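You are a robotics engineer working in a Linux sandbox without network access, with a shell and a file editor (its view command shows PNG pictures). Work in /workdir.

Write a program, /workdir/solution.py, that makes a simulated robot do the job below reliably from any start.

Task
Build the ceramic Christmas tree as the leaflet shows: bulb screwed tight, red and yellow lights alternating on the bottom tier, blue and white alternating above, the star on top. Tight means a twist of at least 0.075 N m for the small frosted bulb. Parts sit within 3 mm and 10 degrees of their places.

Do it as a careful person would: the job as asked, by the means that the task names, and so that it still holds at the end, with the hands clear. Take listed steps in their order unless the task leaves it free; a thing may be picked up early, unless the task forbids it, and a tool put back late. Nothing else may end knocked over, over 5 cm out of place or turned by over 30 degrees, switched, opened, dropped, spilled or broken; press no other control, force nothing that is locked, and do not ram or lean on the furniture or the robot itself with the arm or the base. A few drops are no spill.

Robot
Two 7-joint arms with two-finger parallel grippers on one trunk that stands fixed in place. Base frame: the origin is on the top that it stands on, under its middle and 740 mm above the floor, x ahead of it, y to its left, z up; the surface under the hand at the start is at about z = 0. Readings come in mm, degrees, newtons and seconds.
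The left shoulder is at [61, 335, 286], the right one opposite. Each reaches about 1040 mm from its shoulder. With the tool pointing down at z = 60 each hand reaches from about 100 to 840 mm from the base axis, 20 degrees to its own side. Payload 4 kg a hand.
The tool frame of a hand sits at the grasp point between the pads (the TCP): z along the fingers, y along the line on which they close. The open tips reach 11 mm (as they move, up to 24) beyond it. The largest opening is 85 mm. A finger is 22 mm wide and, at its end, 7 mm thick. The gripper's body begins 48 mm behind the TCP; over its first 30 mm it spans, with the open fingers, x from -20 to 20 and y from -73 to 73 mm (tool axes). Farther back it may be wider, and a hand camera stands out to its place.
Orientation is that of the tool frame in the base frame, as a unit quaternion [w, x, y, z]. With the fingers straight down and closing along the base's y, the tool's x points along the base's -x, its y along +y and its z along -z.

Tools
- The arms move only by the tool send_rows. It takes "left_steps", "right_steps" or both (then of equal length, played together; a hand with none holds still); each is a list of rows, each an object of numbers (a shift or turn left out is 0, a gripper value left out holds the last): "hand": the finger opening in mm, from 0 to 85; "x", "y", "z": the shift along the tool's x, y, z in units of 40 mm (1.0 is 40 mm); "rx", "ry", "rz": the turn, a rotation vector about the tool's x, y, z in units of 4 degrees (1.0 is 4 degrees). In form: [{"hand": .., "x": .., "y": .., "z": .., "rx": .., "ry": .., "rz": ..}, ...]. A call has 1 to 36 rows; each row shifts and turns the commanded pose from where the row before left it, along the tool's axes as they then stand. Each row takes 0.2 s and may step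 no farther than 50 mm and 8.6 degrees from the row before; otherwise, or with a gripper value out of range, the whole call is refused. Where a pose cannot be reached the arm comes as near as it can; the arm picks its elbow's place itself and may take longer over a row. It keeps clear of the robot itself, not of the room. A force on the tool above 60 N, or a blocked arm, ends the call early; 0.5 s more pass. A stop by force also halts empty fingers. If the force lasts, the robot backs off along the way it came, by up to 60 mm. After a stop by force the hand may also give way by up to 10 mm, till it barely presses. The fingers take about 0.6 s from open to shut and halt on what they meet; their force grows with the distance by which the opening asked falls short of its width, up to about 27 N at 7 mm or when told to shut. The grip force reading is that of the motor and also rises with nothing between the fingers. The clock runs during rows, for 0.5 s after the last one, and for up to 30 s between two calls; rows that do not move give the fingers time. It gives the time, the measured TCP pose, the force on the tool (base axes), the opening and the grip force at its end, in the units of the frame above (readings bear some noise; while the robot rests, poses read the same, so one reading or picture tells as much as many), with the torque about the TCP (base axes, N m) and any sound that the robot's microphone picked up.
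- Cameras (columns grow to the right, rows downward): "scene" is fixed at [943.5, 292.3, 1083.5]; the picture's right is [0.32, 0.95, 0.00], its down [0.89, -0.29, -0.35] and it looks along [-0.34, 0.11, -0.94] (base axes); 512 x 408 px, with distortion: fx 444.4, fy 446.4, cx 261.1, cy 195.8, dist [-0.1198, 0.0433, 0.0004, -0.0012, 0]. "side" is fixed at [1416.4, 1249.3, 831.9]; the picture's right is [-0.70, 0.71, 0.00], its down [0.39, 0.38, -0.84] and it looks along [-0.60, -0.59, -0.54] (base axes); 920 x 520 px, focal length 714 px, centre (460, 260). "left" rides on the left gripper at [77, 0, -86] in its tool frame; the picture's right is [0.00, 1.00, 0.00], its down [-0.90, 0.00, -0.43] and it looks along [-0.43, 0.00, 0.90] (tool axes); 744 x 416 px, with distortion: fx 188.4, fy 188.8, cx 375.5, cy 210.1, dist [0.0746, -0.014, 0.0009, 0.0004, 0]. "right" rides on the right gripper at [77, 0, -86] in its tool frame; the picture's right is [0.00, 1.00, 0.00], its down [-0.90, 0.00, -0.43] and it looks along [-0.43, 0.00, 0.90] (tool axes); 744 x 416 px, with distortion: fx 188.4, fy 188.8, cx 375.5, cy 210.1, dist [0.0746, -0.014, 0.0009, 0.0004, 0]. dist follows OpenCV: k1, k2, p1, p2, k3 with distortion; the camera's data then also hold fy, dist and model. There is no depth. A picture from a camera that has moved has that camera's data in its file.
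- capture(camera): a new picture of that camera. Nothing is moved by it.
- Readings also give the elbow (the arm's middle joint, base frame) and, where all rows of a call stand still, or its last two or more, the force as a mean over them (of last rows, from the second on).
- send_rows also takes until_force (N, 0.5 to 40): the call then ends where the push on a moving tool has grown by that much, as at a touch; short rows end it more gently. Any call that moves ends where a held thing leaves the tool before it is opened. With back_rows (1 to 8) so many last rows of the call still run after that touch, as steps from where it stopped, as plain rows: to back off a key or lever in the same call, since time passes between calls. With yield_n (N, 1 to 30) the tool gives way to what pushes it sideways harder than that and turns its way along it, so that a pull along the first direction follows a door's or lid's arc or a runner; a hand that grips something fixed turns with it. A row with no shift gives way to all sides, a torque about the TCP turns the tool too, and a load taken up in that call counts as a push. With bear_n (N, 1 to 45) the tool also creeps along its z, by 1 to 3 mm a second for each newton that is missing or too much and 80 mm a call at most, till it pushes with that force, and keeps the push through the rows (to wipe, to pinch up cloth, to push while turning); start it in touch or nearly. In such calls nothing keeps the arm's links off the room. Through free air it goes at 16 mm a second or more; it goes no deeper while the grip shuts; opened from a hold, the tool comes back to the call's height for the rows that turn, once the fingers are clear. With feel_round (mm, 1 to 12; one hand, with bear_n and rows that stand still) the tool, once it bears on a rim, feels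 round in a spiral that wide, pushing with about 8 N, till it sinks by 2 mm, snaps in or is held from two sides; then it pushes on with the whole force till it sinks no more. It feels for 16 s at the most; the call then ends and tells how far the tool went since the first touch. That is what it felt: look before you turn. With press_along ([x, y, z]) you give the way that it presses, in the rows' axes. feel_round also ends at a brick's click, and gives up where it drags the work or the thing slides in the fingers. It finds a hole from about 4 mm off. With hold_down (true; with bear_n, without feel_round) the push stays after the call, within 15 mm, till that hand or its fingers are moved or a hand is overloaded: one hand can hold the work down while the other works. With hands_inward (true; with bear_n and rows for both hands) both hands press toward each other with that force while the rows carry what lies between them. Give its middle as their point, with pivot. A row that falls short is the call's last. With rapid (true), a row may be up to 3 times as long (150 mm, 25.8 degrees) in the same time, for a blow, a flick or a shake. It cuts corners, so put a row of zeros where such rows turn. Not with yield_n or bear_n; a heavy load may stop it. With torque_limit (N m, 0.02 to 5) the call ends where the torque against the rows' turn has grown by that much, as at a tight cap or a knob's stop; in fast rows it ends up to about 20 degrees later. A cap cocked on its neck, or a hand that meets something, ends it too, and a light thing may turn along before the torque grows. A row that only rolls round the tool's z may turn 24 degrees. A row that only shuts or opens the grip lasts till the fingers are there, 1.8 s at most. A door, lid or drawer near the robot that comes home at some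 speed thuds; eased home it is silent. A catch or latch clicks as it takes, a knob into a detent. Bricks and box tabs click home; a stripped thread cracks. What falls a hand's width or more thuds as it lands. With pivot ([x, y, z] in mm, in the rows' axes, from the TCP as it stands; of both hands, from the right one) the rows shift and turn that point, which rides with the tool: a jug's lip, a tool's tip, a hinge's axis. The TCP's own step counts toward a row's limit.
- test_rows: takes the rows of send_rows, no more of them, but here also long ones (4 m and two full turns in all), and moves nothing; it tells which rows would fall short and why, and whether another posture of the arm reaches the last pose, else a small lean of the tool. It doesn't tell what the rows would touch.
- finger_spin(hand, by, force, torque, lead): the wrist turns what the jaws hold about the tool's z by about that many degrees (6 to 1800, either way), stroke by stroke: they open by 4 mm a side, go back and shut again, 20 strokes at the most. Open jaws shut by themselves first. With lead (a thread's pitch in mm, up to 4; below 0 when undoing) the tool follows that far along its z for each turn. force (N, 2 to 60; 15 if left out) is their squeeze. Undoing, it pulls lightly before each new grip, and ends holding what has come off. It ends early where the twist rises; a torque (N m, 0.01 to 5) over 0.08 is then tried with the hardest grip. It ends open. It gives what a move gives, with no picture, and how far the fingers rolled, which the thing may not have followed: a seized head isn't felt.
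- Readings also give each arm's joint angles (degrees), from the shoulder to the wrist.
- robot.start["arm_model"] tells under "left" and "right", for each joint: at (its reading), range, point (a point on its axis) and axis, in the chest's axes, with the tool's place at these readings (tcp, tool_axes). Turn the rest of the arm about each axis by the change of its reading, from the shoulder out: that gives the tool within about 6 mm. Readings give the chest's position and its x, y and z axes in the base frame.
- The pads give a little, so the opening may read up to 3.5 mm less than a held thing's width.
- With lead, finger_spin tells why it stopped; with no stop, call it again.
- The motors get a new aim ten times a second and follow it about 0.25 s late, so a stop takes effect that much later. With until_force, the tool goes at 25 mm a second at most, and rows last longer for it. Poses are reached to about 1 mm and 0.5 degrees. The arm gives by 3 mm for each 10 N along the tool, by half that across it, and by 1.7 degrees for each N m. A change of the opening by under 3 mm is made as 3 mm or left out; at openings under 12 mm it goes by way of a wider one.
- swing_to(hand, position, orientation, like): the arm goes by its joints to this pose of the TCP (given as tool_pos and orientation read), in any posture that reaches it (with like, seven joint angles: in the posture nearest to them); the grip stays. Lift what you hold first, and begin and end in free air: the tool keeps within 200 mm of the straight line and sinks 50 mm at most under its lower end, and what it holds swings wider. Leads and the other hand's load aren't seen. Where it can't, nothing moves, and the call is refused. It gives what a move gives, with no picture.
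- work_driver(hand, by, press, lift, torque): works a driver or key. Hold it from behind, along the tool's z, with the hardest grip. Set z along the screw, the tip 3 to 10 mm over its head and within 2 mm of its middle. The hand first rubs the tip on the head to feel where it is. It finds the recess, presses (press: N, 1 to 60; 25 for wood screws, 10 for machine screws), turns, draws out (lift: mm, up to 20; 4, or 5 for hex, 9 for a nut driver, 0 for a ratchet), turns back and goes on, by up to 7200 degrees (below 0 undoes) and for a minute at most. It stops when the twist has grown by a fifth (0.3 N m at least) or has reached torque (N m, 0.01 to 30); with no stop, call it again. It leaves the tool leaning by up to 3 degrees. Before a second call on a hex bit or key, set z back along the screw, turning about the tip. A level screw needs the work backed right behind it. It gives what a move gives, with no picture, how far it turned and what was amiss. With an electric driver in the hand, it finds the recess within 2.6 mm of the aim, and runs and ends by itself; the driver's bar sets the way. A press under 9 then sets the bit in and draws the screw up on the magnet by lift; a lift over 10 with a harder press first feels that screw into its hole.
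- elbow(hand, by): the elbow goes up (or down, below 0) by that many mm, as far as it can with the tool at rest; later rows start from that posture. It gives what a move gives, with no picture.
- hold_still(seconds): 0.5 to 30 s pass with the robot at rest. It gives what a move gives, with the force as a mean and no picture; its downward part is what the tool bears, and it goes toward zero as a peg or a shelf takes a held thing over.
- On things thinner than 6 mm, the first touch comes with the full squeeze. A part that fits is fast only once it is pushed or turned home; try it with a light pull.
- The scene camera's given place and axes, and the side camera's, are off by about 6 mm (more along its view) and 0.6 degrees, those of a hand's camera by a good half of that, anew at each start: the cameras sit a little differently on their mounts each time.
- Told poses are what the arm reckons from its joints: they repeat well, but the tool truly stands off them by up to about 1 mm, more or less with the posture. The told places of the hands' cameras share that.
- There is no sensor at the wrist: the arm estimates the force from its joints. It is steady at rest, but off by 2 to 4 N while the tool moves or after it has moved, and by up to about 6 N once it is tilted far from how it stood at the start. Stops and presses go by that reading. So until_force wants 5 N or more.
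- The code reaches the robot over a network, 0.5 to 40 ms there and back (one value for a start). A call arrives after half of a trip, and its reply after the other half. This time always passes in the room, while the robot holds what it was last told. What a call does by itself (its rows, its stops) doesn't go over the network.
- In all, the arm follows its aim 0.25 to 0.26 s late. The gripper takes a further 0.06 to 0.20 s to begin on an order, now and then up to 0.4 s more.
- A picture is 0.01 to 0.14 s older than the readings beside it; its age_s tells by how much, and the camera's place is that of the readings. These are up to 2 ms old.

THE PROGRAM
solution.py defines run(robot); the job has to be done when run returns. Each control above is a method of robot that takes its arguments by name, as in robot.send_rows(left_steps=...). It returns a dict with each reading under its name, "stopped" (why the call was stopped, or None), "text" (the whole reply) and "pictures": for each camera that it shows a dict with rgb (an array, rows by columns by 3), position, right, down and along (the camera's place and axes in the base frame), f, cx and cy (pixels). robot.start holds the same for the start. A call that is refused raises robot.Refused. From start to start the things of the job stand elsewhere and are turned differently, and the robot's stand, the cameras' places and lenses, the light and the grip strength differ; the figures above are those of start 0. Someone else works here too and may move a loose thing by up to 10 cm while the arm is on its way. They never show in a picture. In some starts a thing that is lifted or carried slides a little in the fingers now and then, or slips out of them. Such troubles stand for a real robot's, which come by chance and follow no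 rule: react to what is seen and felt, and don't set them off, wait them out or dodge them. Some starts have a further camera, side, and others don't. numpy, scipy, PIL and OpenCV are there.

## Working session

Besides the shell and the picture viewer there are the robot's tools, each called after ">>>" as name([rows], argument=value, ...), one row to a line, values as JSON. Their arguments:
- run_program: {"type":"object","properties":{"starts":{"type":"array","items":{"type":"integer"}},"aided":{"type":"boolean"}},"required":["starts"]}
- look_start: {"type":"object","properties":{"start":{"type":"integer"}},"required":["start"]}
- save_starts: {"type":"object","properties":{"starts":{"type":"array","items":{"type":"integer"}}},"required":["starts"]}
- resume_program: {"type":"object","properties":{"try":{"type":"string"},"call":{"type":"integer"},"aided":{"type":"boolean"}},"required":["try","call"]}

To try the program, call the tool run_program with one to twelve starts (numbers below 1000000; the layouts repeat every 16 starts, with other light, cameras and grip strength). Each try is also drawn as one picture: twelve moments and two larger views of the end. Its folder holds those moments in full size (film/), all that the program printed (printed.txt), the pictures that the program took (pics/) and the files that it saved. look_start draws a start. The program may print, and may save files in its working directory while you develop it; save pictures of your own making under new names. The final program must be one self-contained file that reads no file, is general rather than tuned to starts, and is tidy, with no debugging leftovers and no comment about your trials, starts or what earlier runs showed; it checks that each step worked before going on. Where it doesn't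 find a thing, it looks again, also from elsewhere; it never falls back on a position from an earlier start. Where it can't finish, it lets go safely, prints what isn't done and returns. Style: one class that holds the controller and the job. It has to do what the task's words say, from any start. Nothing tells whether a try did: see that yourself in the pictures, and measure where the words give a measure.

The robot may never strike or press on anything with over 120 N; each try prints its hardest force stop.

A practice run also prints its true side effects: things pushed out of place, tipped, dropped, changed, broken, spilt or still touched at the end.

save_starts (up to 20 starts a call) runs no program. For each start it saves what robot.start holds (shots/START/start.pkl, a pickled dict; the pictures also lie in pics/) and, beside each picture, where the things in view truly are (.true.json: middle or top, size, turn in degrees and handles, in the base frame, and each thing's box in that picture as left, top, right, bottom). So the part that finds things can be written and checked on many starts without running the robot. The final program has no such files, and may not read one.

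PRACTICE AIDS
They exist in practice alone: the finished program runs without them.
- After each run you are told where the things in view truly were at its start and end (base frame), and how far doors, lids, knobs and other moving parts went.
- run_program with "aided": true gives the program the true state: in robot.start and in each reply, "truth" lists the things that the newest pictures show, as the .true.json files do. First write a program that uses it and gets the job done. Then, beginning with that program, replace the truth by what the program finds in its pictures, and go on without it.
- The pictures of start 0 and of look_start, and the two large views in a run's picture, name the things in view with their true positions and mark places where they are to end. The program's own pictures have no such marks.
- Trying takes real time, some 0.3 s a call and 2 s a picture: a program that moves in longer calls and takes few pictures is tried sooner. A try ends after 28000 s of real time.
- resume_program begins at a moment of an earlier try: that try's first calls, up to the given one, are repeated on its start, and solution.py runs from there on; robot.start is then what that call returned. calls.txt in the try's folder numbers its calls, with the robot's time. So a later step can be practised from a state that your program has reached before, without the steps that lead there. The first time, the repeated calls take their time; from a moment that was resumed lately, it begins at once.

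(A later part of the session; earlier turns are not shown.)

```bash
cd /workdir && ls runs/003_start0 runs/003_start0/* | head -100; cut -c1-700 runs/003_start0/printed.txt | head -80; head runs/003_start0/calls.txt
```

```text
runs/003_start0/calls.txt
runs/003_start0/film.png
runs/003_start0/printed.txt
runs/003_start0/solution.py
runs/003_start0/x_a.pkl
runs/003_start0/x_base1.pkl
runs/003_start0/x_base2.pkl
runs/003_start0/x_bulb1.pkl
runs/003_start0/x_bulb2.pkl
runs/003_start0/x_bulb3.pkl
runs/003_start0/x_large1.pkl
runs/003_start0/x_large2.pkl
runs/003_start0/x_leaf1.pkl
runs/003_start0/x_leaf2.pkl
runs/003_start0/x_leaf3.pkl
runs/003_start0/x_med1.pkl
runs/003_start0/x_med2.pkl
runs/003_start0/x_top1.pkl

runs/003_start0:
calls.txt
film
film.png
pics
printed.txt
solution.py
x_a.pkl
x_base1.pkl
x_base2.pkl
x_bulb1.pkl
x_bulb2.pkl
x_bulb3.pkl
x_large1.pkl
x_large2.pkl
x_leaf1.pkl
x_leaf2.pkl
x_leaf3.pkl
x_med1.pkl
x_med2.pkl
x_top1.pkl

runs/003_start0/film:
00_0s.png
01_6s.png
02_6s.png
03_11s.png
04_16s.png
05_16s.png
06_23s.png
07_23s.png
08_28s.png
09_34s.png
10_34s.png
11_37s.png

runs/003_start0/pics:
000_left.json
000_left.png
000_right.json
000_right.png
000_scene.json
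000_scene.png
000_side.json
000_side.png
002_left.json
002_left.png
004_left.json
004_left.png
006_left.json
006_left.png
010_left.json
010_left.png
013_left.json
013_left.png
015_left.json
015_left.png
020_right.json
020_right.png
022_right.json
022_right.png
027_left.json
027_left.png
029_left.json
029_left.png
033_left.json
033_left.png
037_left.json
037_left.png
039_left.json
039_left.png
041_left.json
041_left.png
/workdir/runs/003_start0 ['.link', 'solution.py', 'printed.txt', 'pics'] True ['Refused', '__class__', '__delattr__', '__dict__', '__dir__', '__doc__', '__eq__', '__firstlineno__', '__format__', '__ge__', '__getattr__', '__getattribute__', '__getstate__', '__gt__', '__hash__', '__init__', '__init_subclass__', '__le__', '__lt__', '__module__', '__ne__', '__new__', '__reduce__', '__reduce_ex__', '__repr__', '__setattr__', '__sizeof__', '__static_attributes__', '__str__', '__subclasshook__', '__weakref__', '_answer', '_n', 'start']
[{'name': 'white tree base', 'centre': [532.0, 460.0, 23.0], 'size': [114.0, 114.0, 46.0], 'yaw': 81.0, 'tilt': 0, 'foot_top_z': [0.0, 46.0]}, {'name': 'large tree tier', 'centre': [551.0, 87.0, 31.0], 'size': [161.0, 158.0, 61.0], 'yaw': 116.0, 'tilt': 0, 'foot_top_z': [0.0, 61.0]}, {'name': 'red peg light', 'centre': [431.0, 517.0, 18.0], 'size': [13.0, 12.0, 36.0], 'yaw': -16.0, 'tilt': 0, 'foot_top_z': [0.0, 36.0]}, {'name': 'yellow peg light', 'centre': [615.0, 845.0, 18.0], 'size': [13.0, 12.0, 36.0], 'yaw': -97.0, 'tilt': 0, 'foot_top_z': [0.0, 36.0]}, {'name': 'red peg light', 'centre': [482.0, 579.0, 18.0], 'size': [13.0, 12.0, 36.0], 'yaw': -79.0, 'tilt': 0, 'foot_top_z': [0.0, 36.
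move left [532 460 250] err [0.7 0.7 0.1] 0.43 F [-1.2, 2.5, 0.9] M [-0.36, -0.09, -0.19] w 85.2 j [10.2, 31.1, 42.6, 82.2, -21.1, 75.2, -146.4] None t 1.6
0.5968284606933594 dict_keys(['stopped', 'text', 't', 'left_tool_pos', 'left_orientation', 'left_ft_force', 'left_moment', 'left_gripper_width', 'left_grasp_force', 'left_joint angles', 'left_elbow', 'right_tool_pos', 'right_orientation', 'right_ft_force', 'right_moment', 'right_gripper_width', 'right_grasp_force', 'right_joint angles', 'right_elbow', "left joints allow a turn about the tool's z of", 'chest position', 'chest axes', 'truth', 'pictures']) dict_keys([])
t: 1.6
left_tool_pos: [532.7, 460.7, 250.1]
left_orientation: [-0.003, -0.002, 1.0, -0.001]
left_ft_force: [-1.2, 2.5, 0.9]
left_moment: [-0.36, -0.09, -0.19]
left_gripper_width: 85.2
left_grasp_force: 0.1
left_joint angles: [10.2, 31.1, 42.6, 82.2, -21.1, 75.2, -146.4]
left_elbow: [279.0, 298.1, 644.0]
right_tool_pos: [452.1, 84.4, 291.9]
right_orientation: [0.0, 0.0, 1.0, 0.0]
right_ft_force: [0.1, -0.1, 0.1]
right_moment: [0.04, 0.02, 0.0]
right_gripper_width: 85.2
right_grasp_force: 0.0
right_joint angles: [48.5, 37.5, 4.3, 55.9, -2.6, 86.7, 135.1]
right_elbow: [233.9, -142.1, 619.0]
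left joints allow a turn about the tool's z of: [360.0, -60.0]
chest position: [-0.2, 0.0, 285.6]
chest axes: [[1.0, 0.0, 0.0], [0.0, 1.0, 0.0], [0.0, 0.0, 1.0]]
0.5782313346862793 dict_keys(['stopped', 'text', 'taken', 'truth', 'pictures'])
taken
[{'name': 'white tree base', 'centre': [532.0, 460.0, 23.0], 'size': [114.0, 114.0, 46.0], 'yaw': 81.0, 'tilt': 0, 'foot_top_z': [0.0, 46.0]}, {'name': 'large tree tier', 'centre': [551.0, 87.0, 31.0], 'size': [161.0, 158.0, 61.0], 'yaw': 116.0, 'tilt': 0, 'foot_top_z': [0.0, 61.0]}, {'name': 'red peg light', 'centre': [431.0, 517.0, 18.0], 'size': [13.0, 12.0, 36.0], 'yaw': -16.0, 'tilt': 0, 'foot_top_z': [0.0, 36.0]}, {'name': 'yellow peg light', 'centre': [615.0, 845.0, 18.0], 'size': [13.0, 12.0, 36.0], 'yaw': -97.0, 'tilt': 0, 'foot_top_z': [0.0, 36.0]}, {'name': 'red peg light', 'centre': [482.0, 579.0, 18.0], 'size': [13.0, 12.0, 36.0], 'yaw': -79.0, 'tilt': 0, 'foot_top_z': [0.0, 36.
move left [532 460 100] err [0.1 0.3 0. ] 0.34 F [0.9, 1.0, 0.4] M [-0.28, 0.12, -0.06] w 85.2 j [7.6, 41.2, 37.2, 95.8, -29.8, 53.0, -139.1] None t 3.0
move left [570 460  75] err [ 0.6 -0.4 -0.1] 0.53 F [-0.7, 1.4, -1.1] M [-0.21, -0.09, -0.1] w 85.2 j [6.5, 47.2, 35.8, 88.7, -31.5, 54.4, -140.4] None t 3.9
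move left [560 460 200] err [-0.1  0.8  1.1] 0.26 F [1.2, 1.5, -1.8] M [-0.21, 0.18, -0.04] w 85.2 j [8.6, 37.0, 41.0, 81.9, -25.1, 70.4, -145.0] None t 5.5
move left [520 650 120] err [ 0.2 -0.4 -1.9] 0.47 F [-1.1, 2.4, 1.4] M [-0.45, -0.3, -0.07] w 85.2 j [-15.4, 47.6, 37.4, 78.0, -30.1, 64.7, -123.3] None t 7.2
[{'name': 'white tree base', 'centre': [532.0, 460.0, 23.0], 'size': [114.0, 114.0, 46.0], 'yaw': 81.0, 'tilt': 0, 'foot_top_z': [0.0, 46.0]}, {'name': 'large tree tier', 'centre': [551.0, 87.0, 31.0], 'size': [161.0, 158.0, 61.0], 'yaw': 116.0, 'tilt': 0, 'foot_top_z': [0.0, 61.0]}, {'name': 'red peg light', 'centre': [431.0, 517.0, 18.0], 'size': [13.0, 12.0, 36.0], 'yaw': -16.0, 'tilt': 0, 'foot_top_z': [0.0, 36.0]}, {'name': 'yellow peg light', 'centre': [615.0, 845.0, 18.0], 'size': [13.0, 12.0, 36.0], 'yaw': -97.0, 'tilt': 0, 'foot_top_z': [0.0, 36.0]}, {'name': 'red peg light', 'centre': [482.0, 579.0, 18.0], 'size': [13.0, 12.0, 36.0], 'yaw': -79.0, 'tilt': 0, 'foot_top_z': [0.0, 36.
move left [520 650 120] err [ 2.1 -1.9  4.6] 12.68 F [1.3, 1.0, -1.0] M [-0.07, 0.27, -0.07] w 85.2 j [-0.8, 82.3, 108.2, 79.3, -85.9, 108.6, -175.3] None t 10.7
move left [600 650 120] err [-78.5  -1.6   4.2] 12.68 F [1.3, 0.8, -1.1] M [-0.06, 0.28, -0.09] w 85.2 j [-0.9, 82.3, 108.1, 79.3, -85.9, 108.7, -175.3] None t 11.4
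move left [600 650 200] err [-1.2  0.2 -5.2] 0.83 F [1.3, 1.4, -1.0] M [-0.25, 0.11, -0.13] w 85.2 j [-6.3, 67.4, 88.5, 52.1, -70.4, 102.9, -120.1] None t 14.4
move right [551  87 200] err [ 0.1 -0.2 -0.2] 0.23 F [-1.1, 1.7, -0.3] M [-0.29, -0.09, 0.13] w 85.2 j [41.3, 52.1, 3.3, 44.2, -2.7, 83.9, 141.0] None t 15.7
move right [551  87 110] err [ 0.2  0.1 -0.3] 0.11 F [-1.5, -0.1, 0.3] M [0.08, -0.25, 0.08] w 85.2 j [41.8, 55.7, 4.1, 53.5, -3.6, 71.0, 141.6] None t 16.8
move right [600  87  90] err [-0.5  0.3  0.6] 0.32 F [-2.5, 0.1, 1.4] M [-0.01, -0.32, 0.11] w 85.2 j [38.9, 63.3, 3.8, 40.3, -3.2, 76.4, 143.6] None t 17.8
move right [600   0 300] err [-0.2 -1.2 -0.9] 0.36 F [-0.7, 0.9, -1.9] M [0.03, -0.08, 0.18] w 85.2 j [32.3, 49.4, 4.1, 31.5, -3.2, 98.8, 149.9] None t 19.5
move left [648 283 200] err [-1.6  0.5  0.8] 0.57 F [0.1, 2.4, 0.0] M [-0.34, 0.15, -0.25] w 85.2 j [34.9, 65.0, 90.5, 65.1, -67.4, 100.5, -147.0] None t 22.8
move left [648 283 110] err [0.  0.3 0.2] 0.2 F [0.0, 1.5, 0.4] M [-0.28, 0.03, -0.14] w 85.2 j [36.2, 72.1, 87.3, 71.7, -72.0, 93.1, -144.5] None t 24.7
move left [690 283  85] err [-0.3 -0.9 -0.8] 0.41 F [-0.7, 1.3, 0.4] M [-0.21, -0.06, -0.14] w 85.2 j [30.9, 75.1, 84.0, 60.6, -73.8, 92.4, -150.8] None t 25.6
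move left [600 283 200] err [-1.1 -0.5  0.2] 0.58 F [0.8, 1.7, -0.4] M [-0.32, 0.17, -0.1] w 85.2 j [41.1, 63.3, 93.4, 77.7, -65.0, 98.4, -140.8] None t 27.0
move left [500 273 100] err [-0.1  1.5  0.1] 0.16 F [1.3, 1.4, 0.6] M [-0.22, 0.2, -0.17] w 85.2 j [52.4, 68.6, 92.8, 105.8, -68.8, 86.9, -126.8] None t 28.3
move left [500 273 200] err [0.4 0.3 0.1] 0.34 F [1.6, 1.4, -2.2] M [-0.11, 0.33, -0.22] w 85.2 j [53.6, 60.1, 99.8, 97.7, -58.7, 94.6, -131.7] None t 29.5
move left [500 273 200] err [ 0.2  0.6 -0.3] 0.36 F [-0.5, 1.5, -0.7] M [-0.27, 0.03, -0.06] w 85.2 j [49.4, 37.8, 69.1, 97.8, -37.4, 71.2, -1.0] None t 34.4
move left [430 250 200] err [ 0.5 -0.4  0.3] 0.48 F [1.8, 1.6, -2.0] M [-0.22, 0.39, -0.1] w 85.2 j [43.7, 39.4, 57.7, 91.5, -27.9, 87.6, 19.3] None t 36.1
move left [430 130 200] err [-0.5 -0.8  0.3] 0.23 F [0.9, 3.3, -1.0] M [-0.53, 0.21, 0.03] w 85.2 j [53.4, 42.8, 55.5, 84.1, -33.7, 92.1, 5.8] None t 37.3
1 1.6 s send_rows
2 1.6 s capture
3 3.0 s send_rows
4 3.0 s capture
5 3.9 s send_rows
6 3.9 s capture
7 5.5 s send_rows
8 7.2 s send_rows
9 7.3 s capture
10 10.7 s send_rows
```

View /workdir/runs/003_start0/film.png

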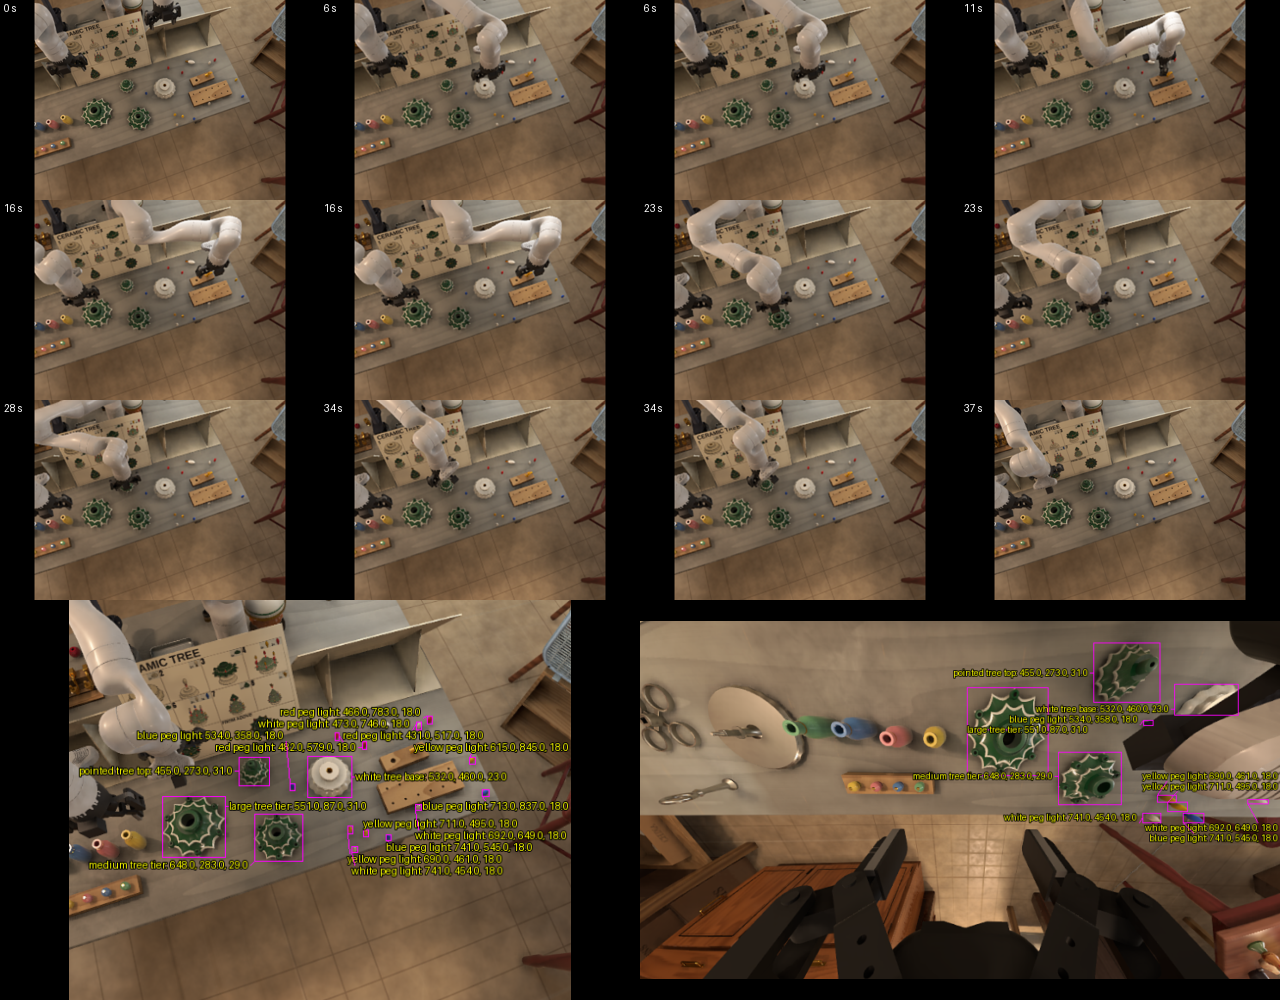

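```bash
cd /workdir && cat > dev/show.py <<'EOF'
import sys,pickle,numpy as np,cv2
# show.py out scale cols crop files...
out,sc,cols,crop=sys.argv[1],float(sys.argv[2]),int(sys.argv[3]),sys.argv[4]
ims=[]
for f in sys.argv[5:]:
    im=pickle.load(open(f,'rb'))['rgb'][...,::-1] if f.endswith('pkl') else cv2.imread(f)
    if crop!='-':
        a,b,c,d=map(int,crop.split(',')); im=im[b:d,a:c]
    im=cv2.resize(np.ascontiguousarray(im),None,fx=sc,fy=sc,interpolation=cv2.INTER_CUBIC if sc>=1 else cv2.INTER_AREA)
    cv2.putText(im,f.split('/')[-1],(3,14),0,.5,(0,255,255),1)
    ims.append(im)
h=max(i.shape[0] for i in ims);w=max(i.shape[1] for i in ims)
W=np.zeros((h*-(-len(ims)//cols),w*cols,3),np.uint8)
for k,i in enumerate(ims): W[h*(k//cols):h*(k//cols)+i.shape[0],w*(k%cols):w*(k%cols)+i.shape[1]]=i
cv2.imwrite(out,W)
EOF
R=runs/003_start0; python3 dev/show.py v/a.png 2 2 170,60,580,360 $R/x_base1.pkl $R/x_base2.pkl $R/x_large1.pkl $R/x_large2.pkl $R/x_med1.pkl $R/x_med2.pkl;  python3 dev/show.py v/b.png 1.3 2 - $R/x_top1.pkl $R/x_bulb1.pkl $R/x_bulb2.pkl $R/x_leaf1.pkl $R/x_leaf2.pkl $R/x_leaf3.pkl
```

```text
(no output)
```

View /workdir/v/a.png

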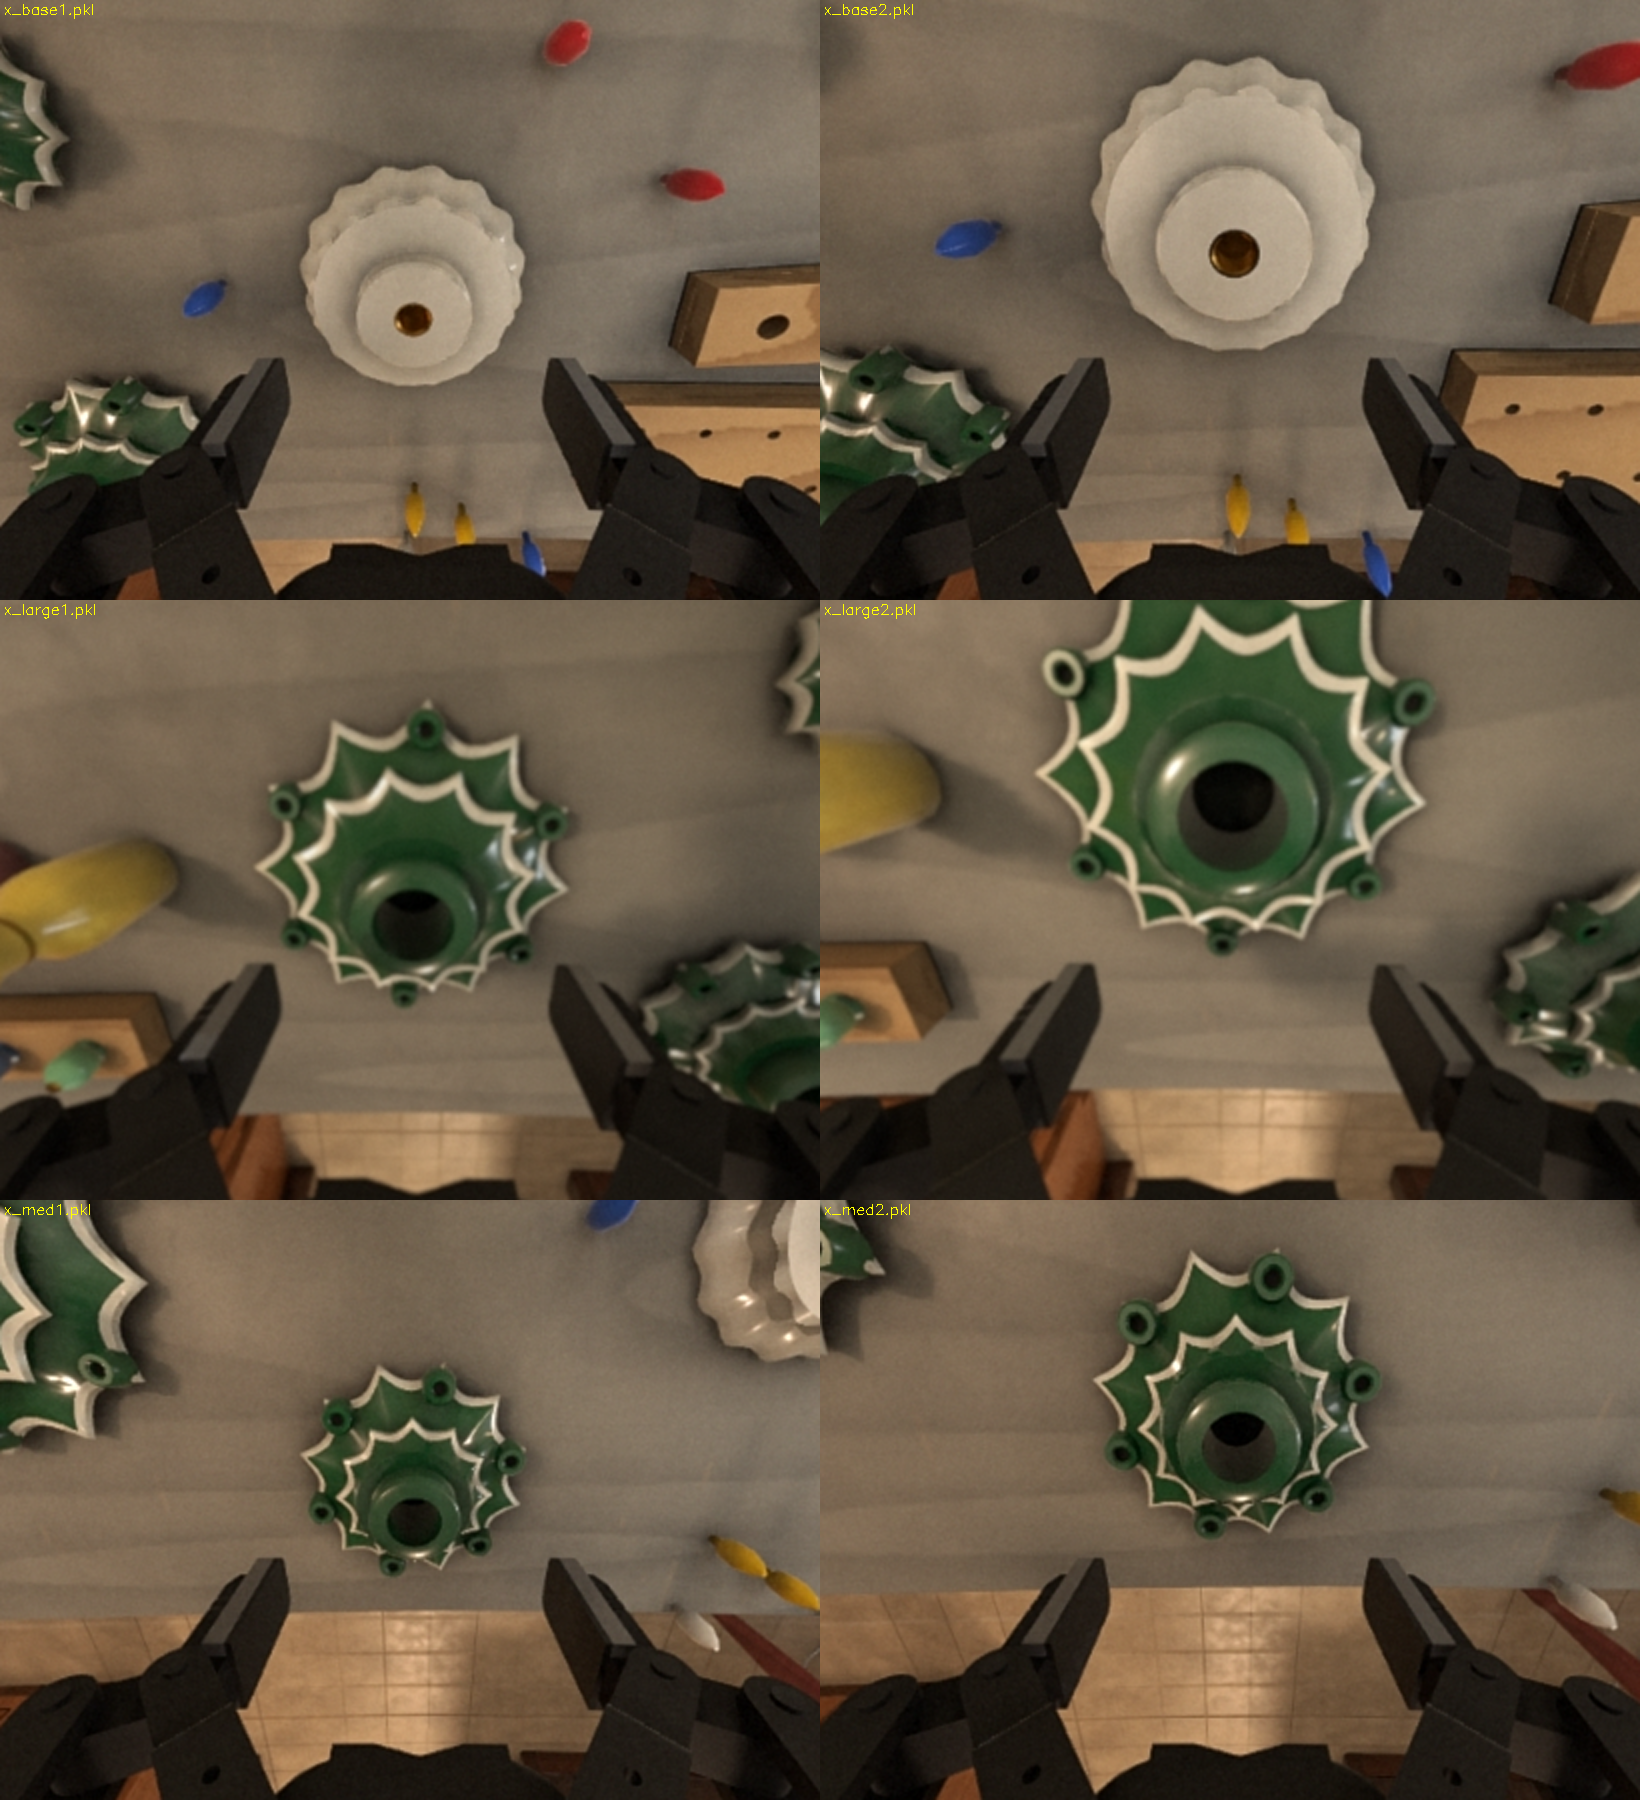

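View /workdir/v/b.png

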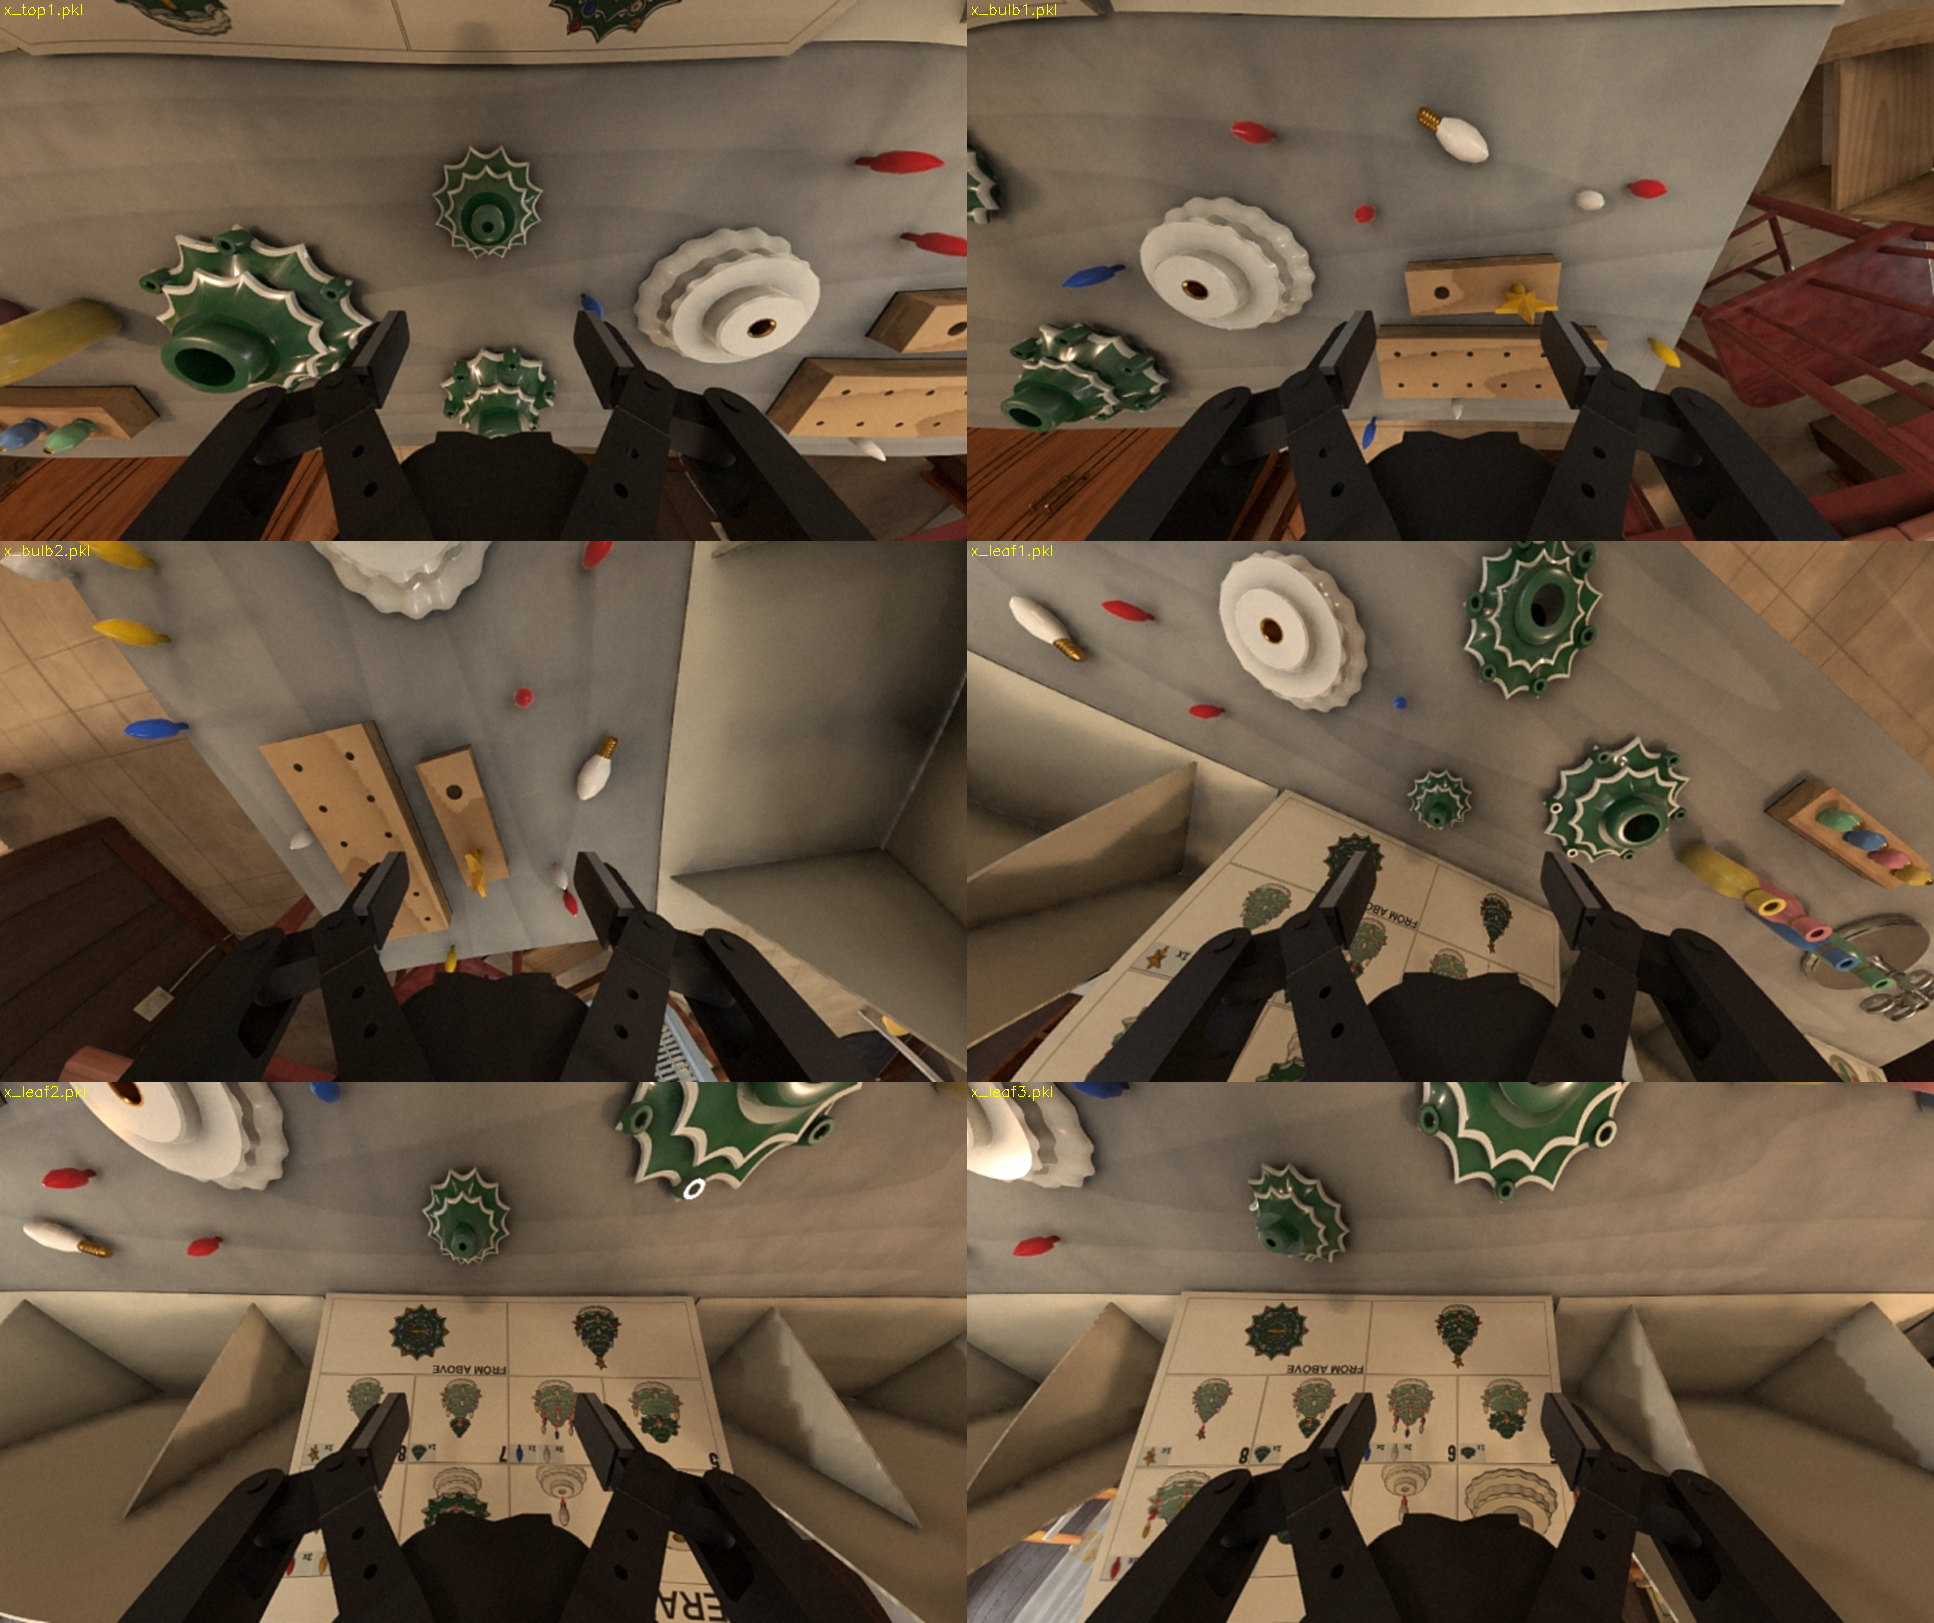

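```bash
cd /workdir && cat > dev/cam.py <<'EOF'
import numpy as np, cv2, pickle, json
def load(f):
    if f.endswith('.pkl'): return pickle.load(open(f,'rb'))
    d=json.load(open(f[:-4]+'.json')); d={k:(np.array(v) if isinstance(v,list) else v) for k,v in d.items()}
    d['rgb']=cv2.imread(f)[...,::-1].copy(); return d
def KD(p): return np.array([[p['f'],0,p['cx']],[0,p.get('fy',p['f']),p['cy']],[0,0,1.]]),np.array(p.get('dist',np.zeros(5)),float)
def RC(p): return np.array([p['right'],p['down'],p['along']])
def proj(p,P):
    P=np.asarray(P,float); c=(P.reshape(-1,3)-p['position'])@RC(p).T
    K,D=KD(p)
    uv=cv2.projectPoints(c,np.zeros(3),np.zeros(3),K,D)[0]
    return uv.reshape(P.shape[:-1]+(2,))
def ray(p,uv):
    uv=np.asarray(uv,float);K,D=KD(p)
    n=cv2.undistortPointsIter(uv.reshape(-1,1,2),K,D,None,None,(3,50,1e-9)).reshape(-1,2)
    d=np.c_[n,np.ones(len(n))]@RC(p); d/=np.linalg.norm(d,axis=1)[:,None]
    return d.reshape(uv.shape[:-1]+(3,))
def onz(p,uv,z):
    d=ray(p,uv); return p['position']+d*((z-p['position'][2])/d[...,2])[...,None]
def tri(obs):
    A=np.zeros((3,3));b=np.zeros(3)
    for p,uv in obs:
        d=ray(p,uv);M=np.eye(3)-np.outer(d,d);A+=M;b+=M@p['position']
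    X=np.linalg.solve(A,b)
    return X.round(1),[np.round(proj(p,X)-uv,1) for p,uv in obs]
def ortho(p,c,z,half,res=0.5):
    g=np.arange(-half,half,res)
    X,Y=np.meshgrid(c[0]+g,c[1]+g,indexing='ij')
    uv=proj(p,np.stack([X,Y,np.full_like(X,z)],-1)).astype(np.float32)
    return cv2.remap(p['rgb'],uv[...,0],uv[...,1],cv2.INTER_CUBIC)
EOF
python3 - <<'EOF'
import sys; sys.path.insert(0,'dev')
from cam import *
L=load('shots/0/pics/000_left.png');S=load('shots/0/pics/000_side.png');C=load('shots/0/pics/000_scene.png');Rr=load('shots/0/pics/000_right.png')
print('leaf bottom left',onz(S,(320+340/4,60+505/4),0),onz(C,(86,176),0))
print('leaf bottom right',onz(S,(320+853/4,60+758/4),0),onz(C,(230,139),0),onz(L,(326,151),0))
print('leaf top right',tri([(S,(320+1065/4,60+225/4)),(C,(216,23))]))
print('lamp top inner',tri([(S,(320+950/4,60+298/4)),(L,(325,149))]))
print('lamp top outer',tri([(S,(758,206)),(C,(400,16))]))
print('table corner',onz(S,(593,456),0),onz(C,(439,208),0))
print('table corner left',onz(S,(112,135),0))
print('lamp base front', onz(S,(320+860/4,60+760/4),0), onz(S,(320+1440/4,60+1050/4),0))
print('tri bottom', onz(S,(320+1005/4,60+812/4),0))
EOF
```

```text
leaf bottom left [359.86223528   3.52108249   0.        ] [352.08877466  -8.91325174   0.        ]
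leaf bottom right [363.10846541 429.94584634   0.        ] [370.65875513 392.64790849   0.        ] [373.45147345 383.3156697    0.        ]
leaf top right (array([204. , 425.5, 262.5]), [array([ 0.4, -0.4]), array([-0.1,  0.5])])
lamp top inner (array([333. , 449.4, 265.8]), [array([0.4, 0.1]), array([-0.9,  0.6])])
lamp top outer (array([310.5, 860. , 254. ]), [array([ 0.4, -0.4]), array([-0.2,  0.4])])
table corner [ 7.49648449e+02  8.69402083e+02 -1.13686838e-13] [735.050011   855.04165753   0.        ]
table corner left [ 7.46676528e+02 -8.52247771e+02 -1.13686838e-13]
lamp base front [361.99628623 433.98572106   0.        ] [367.57101624 792.88931066   0.        ]
tri bottom [ 3.47771158e+02  5.22021282e+02 -1.13686838e-13]
```

```bash
cd /workdir && python3 - <<'EOF'
import sys; sys.path.insert(0,'dev')
from cam import *
ims=[]
for i in range(16):
    s=pickle.load(open(f'shots/{i}/start.pkl','rb'))
    p=s['pictures']['scene']
    X,Y=np.meshgrid(np.arange(250,850,2.),np.arange(-100,950,2.),indexing='ij')
    uv=proj(p,np.stack([X,Y,X*0],-1)).astype(np.float32)
    im=cv2.remap(p['rgb'],uv[...,0],uv[...,1],cv2.INTER_CUBIC)[...,::-1].copy()
    for x in(362,755): cv2.line(im,(0,(x-250)//2),(600,(x-250)//2),(0,255,255),1)
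    for y in(0,430,870): cv2.line(im,((y+100)//2,0),((y+100)//2,300),(0,255,255),1)
    ims.append(im)
    l=s['pictures']['left'];print(i,p['f'],p['dist'][:2],l['f'],l['cx'],l['cy'],l['dist'][:2],l['rgb'].shape,p['rgb'].shape, s['pictures']['right']['f'])
cv2.imwrite('v/a.png',np.vstack([np.hstack(ims[i:i+4]) for i in range(0,16,4)]))
EOF
```

```text
0 444.4 [-0.1198  0.0433] 188.4 375.5 210.1 [ 0.0746 -0.014 ] (416, 744, 3) (408, 512, 3) 188.4
1 411.2 [-0.1198  0.0433] 188.4 375.5 210.1 [ 0.0746 -0.014 ] (416, 744, 3) (408, 512, 3) 188.4
2 409.5 [-0.1198  0.0433] 188.4 375.5 210.1 [ 0.0746 -0.014 ] (416, 744, 3) (408, 512, 3) 188.4
3 419.2 [-0.1198  0.0433] 188.4 375.5 210.1 [ 0.0746 -0.014 ] (416, 744, 3) (408, 512, 3) 188.4
4 417.1 [-0.1198  0.0433] 188.4 375.5 210.1 [ 0.0746 -0.014 ] (416, 744, 3) (408, 512, 3) 188.4
5 428.5 [-0.1198  0.0433] 188.4 375.5 210.1 [ 0.0746 -0.014 ] (416, 744, 3) (408, 512, 3) 188.4
6 347.9 [-0.1198  0.0433] 188.4 375.5 210.1 [ 0.0746 -0.014 ] (416, 744, 3) (408, 512, 3) 188.4
7 427.5 [-0.1198  0.0433] 188.4 375.5 210.1 [ 0.0746 -0.014 ] (416, 744, 3) (408, 512, 3) 188.4
8 436.6 [-0.1198  0.0433] 188.4 375.5 210.1 [ 0.0746 -0.014 ] (416, 744, 3) (408, 512, 3) 188.4
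9 433.1 [-0.1198  0.0433] 188.4 375.5 210.1 [ 0.0746 -0.014 ] (416, 744, 3) (408, 512, 3) 188.4
10 412.8 [-0.1198  0.0433] 188.4 375.5 210.1 [ 0.0746 -0.014 ] (416, 744, 3) (408, 512, 3) 188.4
11 429.9 [-0.1198  0.0433] 188.4 375.5 210.1 [ 0.0746 -0.014 ] (416, 744, 3) (408, 512, 3) 188.4
12 451.7 [-0.1198  0.0433] 188.4 375.5 210.1 [ 0.0746 -0.014 ] (416, 744, 3) (408, 512, 3) 188.4
13 398.9 [-0.1198  0.0433] 188.4 375.5 210.1 [ 0.0746 -0.014 ] (416, 744, 3) (408, 512, 3) 188.4
14 501.1 [-0.1198  0.0433] 188.4 375.5 210.1 [ 0.0746 -0.014 ] (416, 744, 3) (408, 512, 3) 188.4
15 404.3 [-0.1198  0.0433] 188.4 375.5 210.1 [ 0.0746 -0.014 ] (416, 744, 3) (408, 512, 3) 188.4
```

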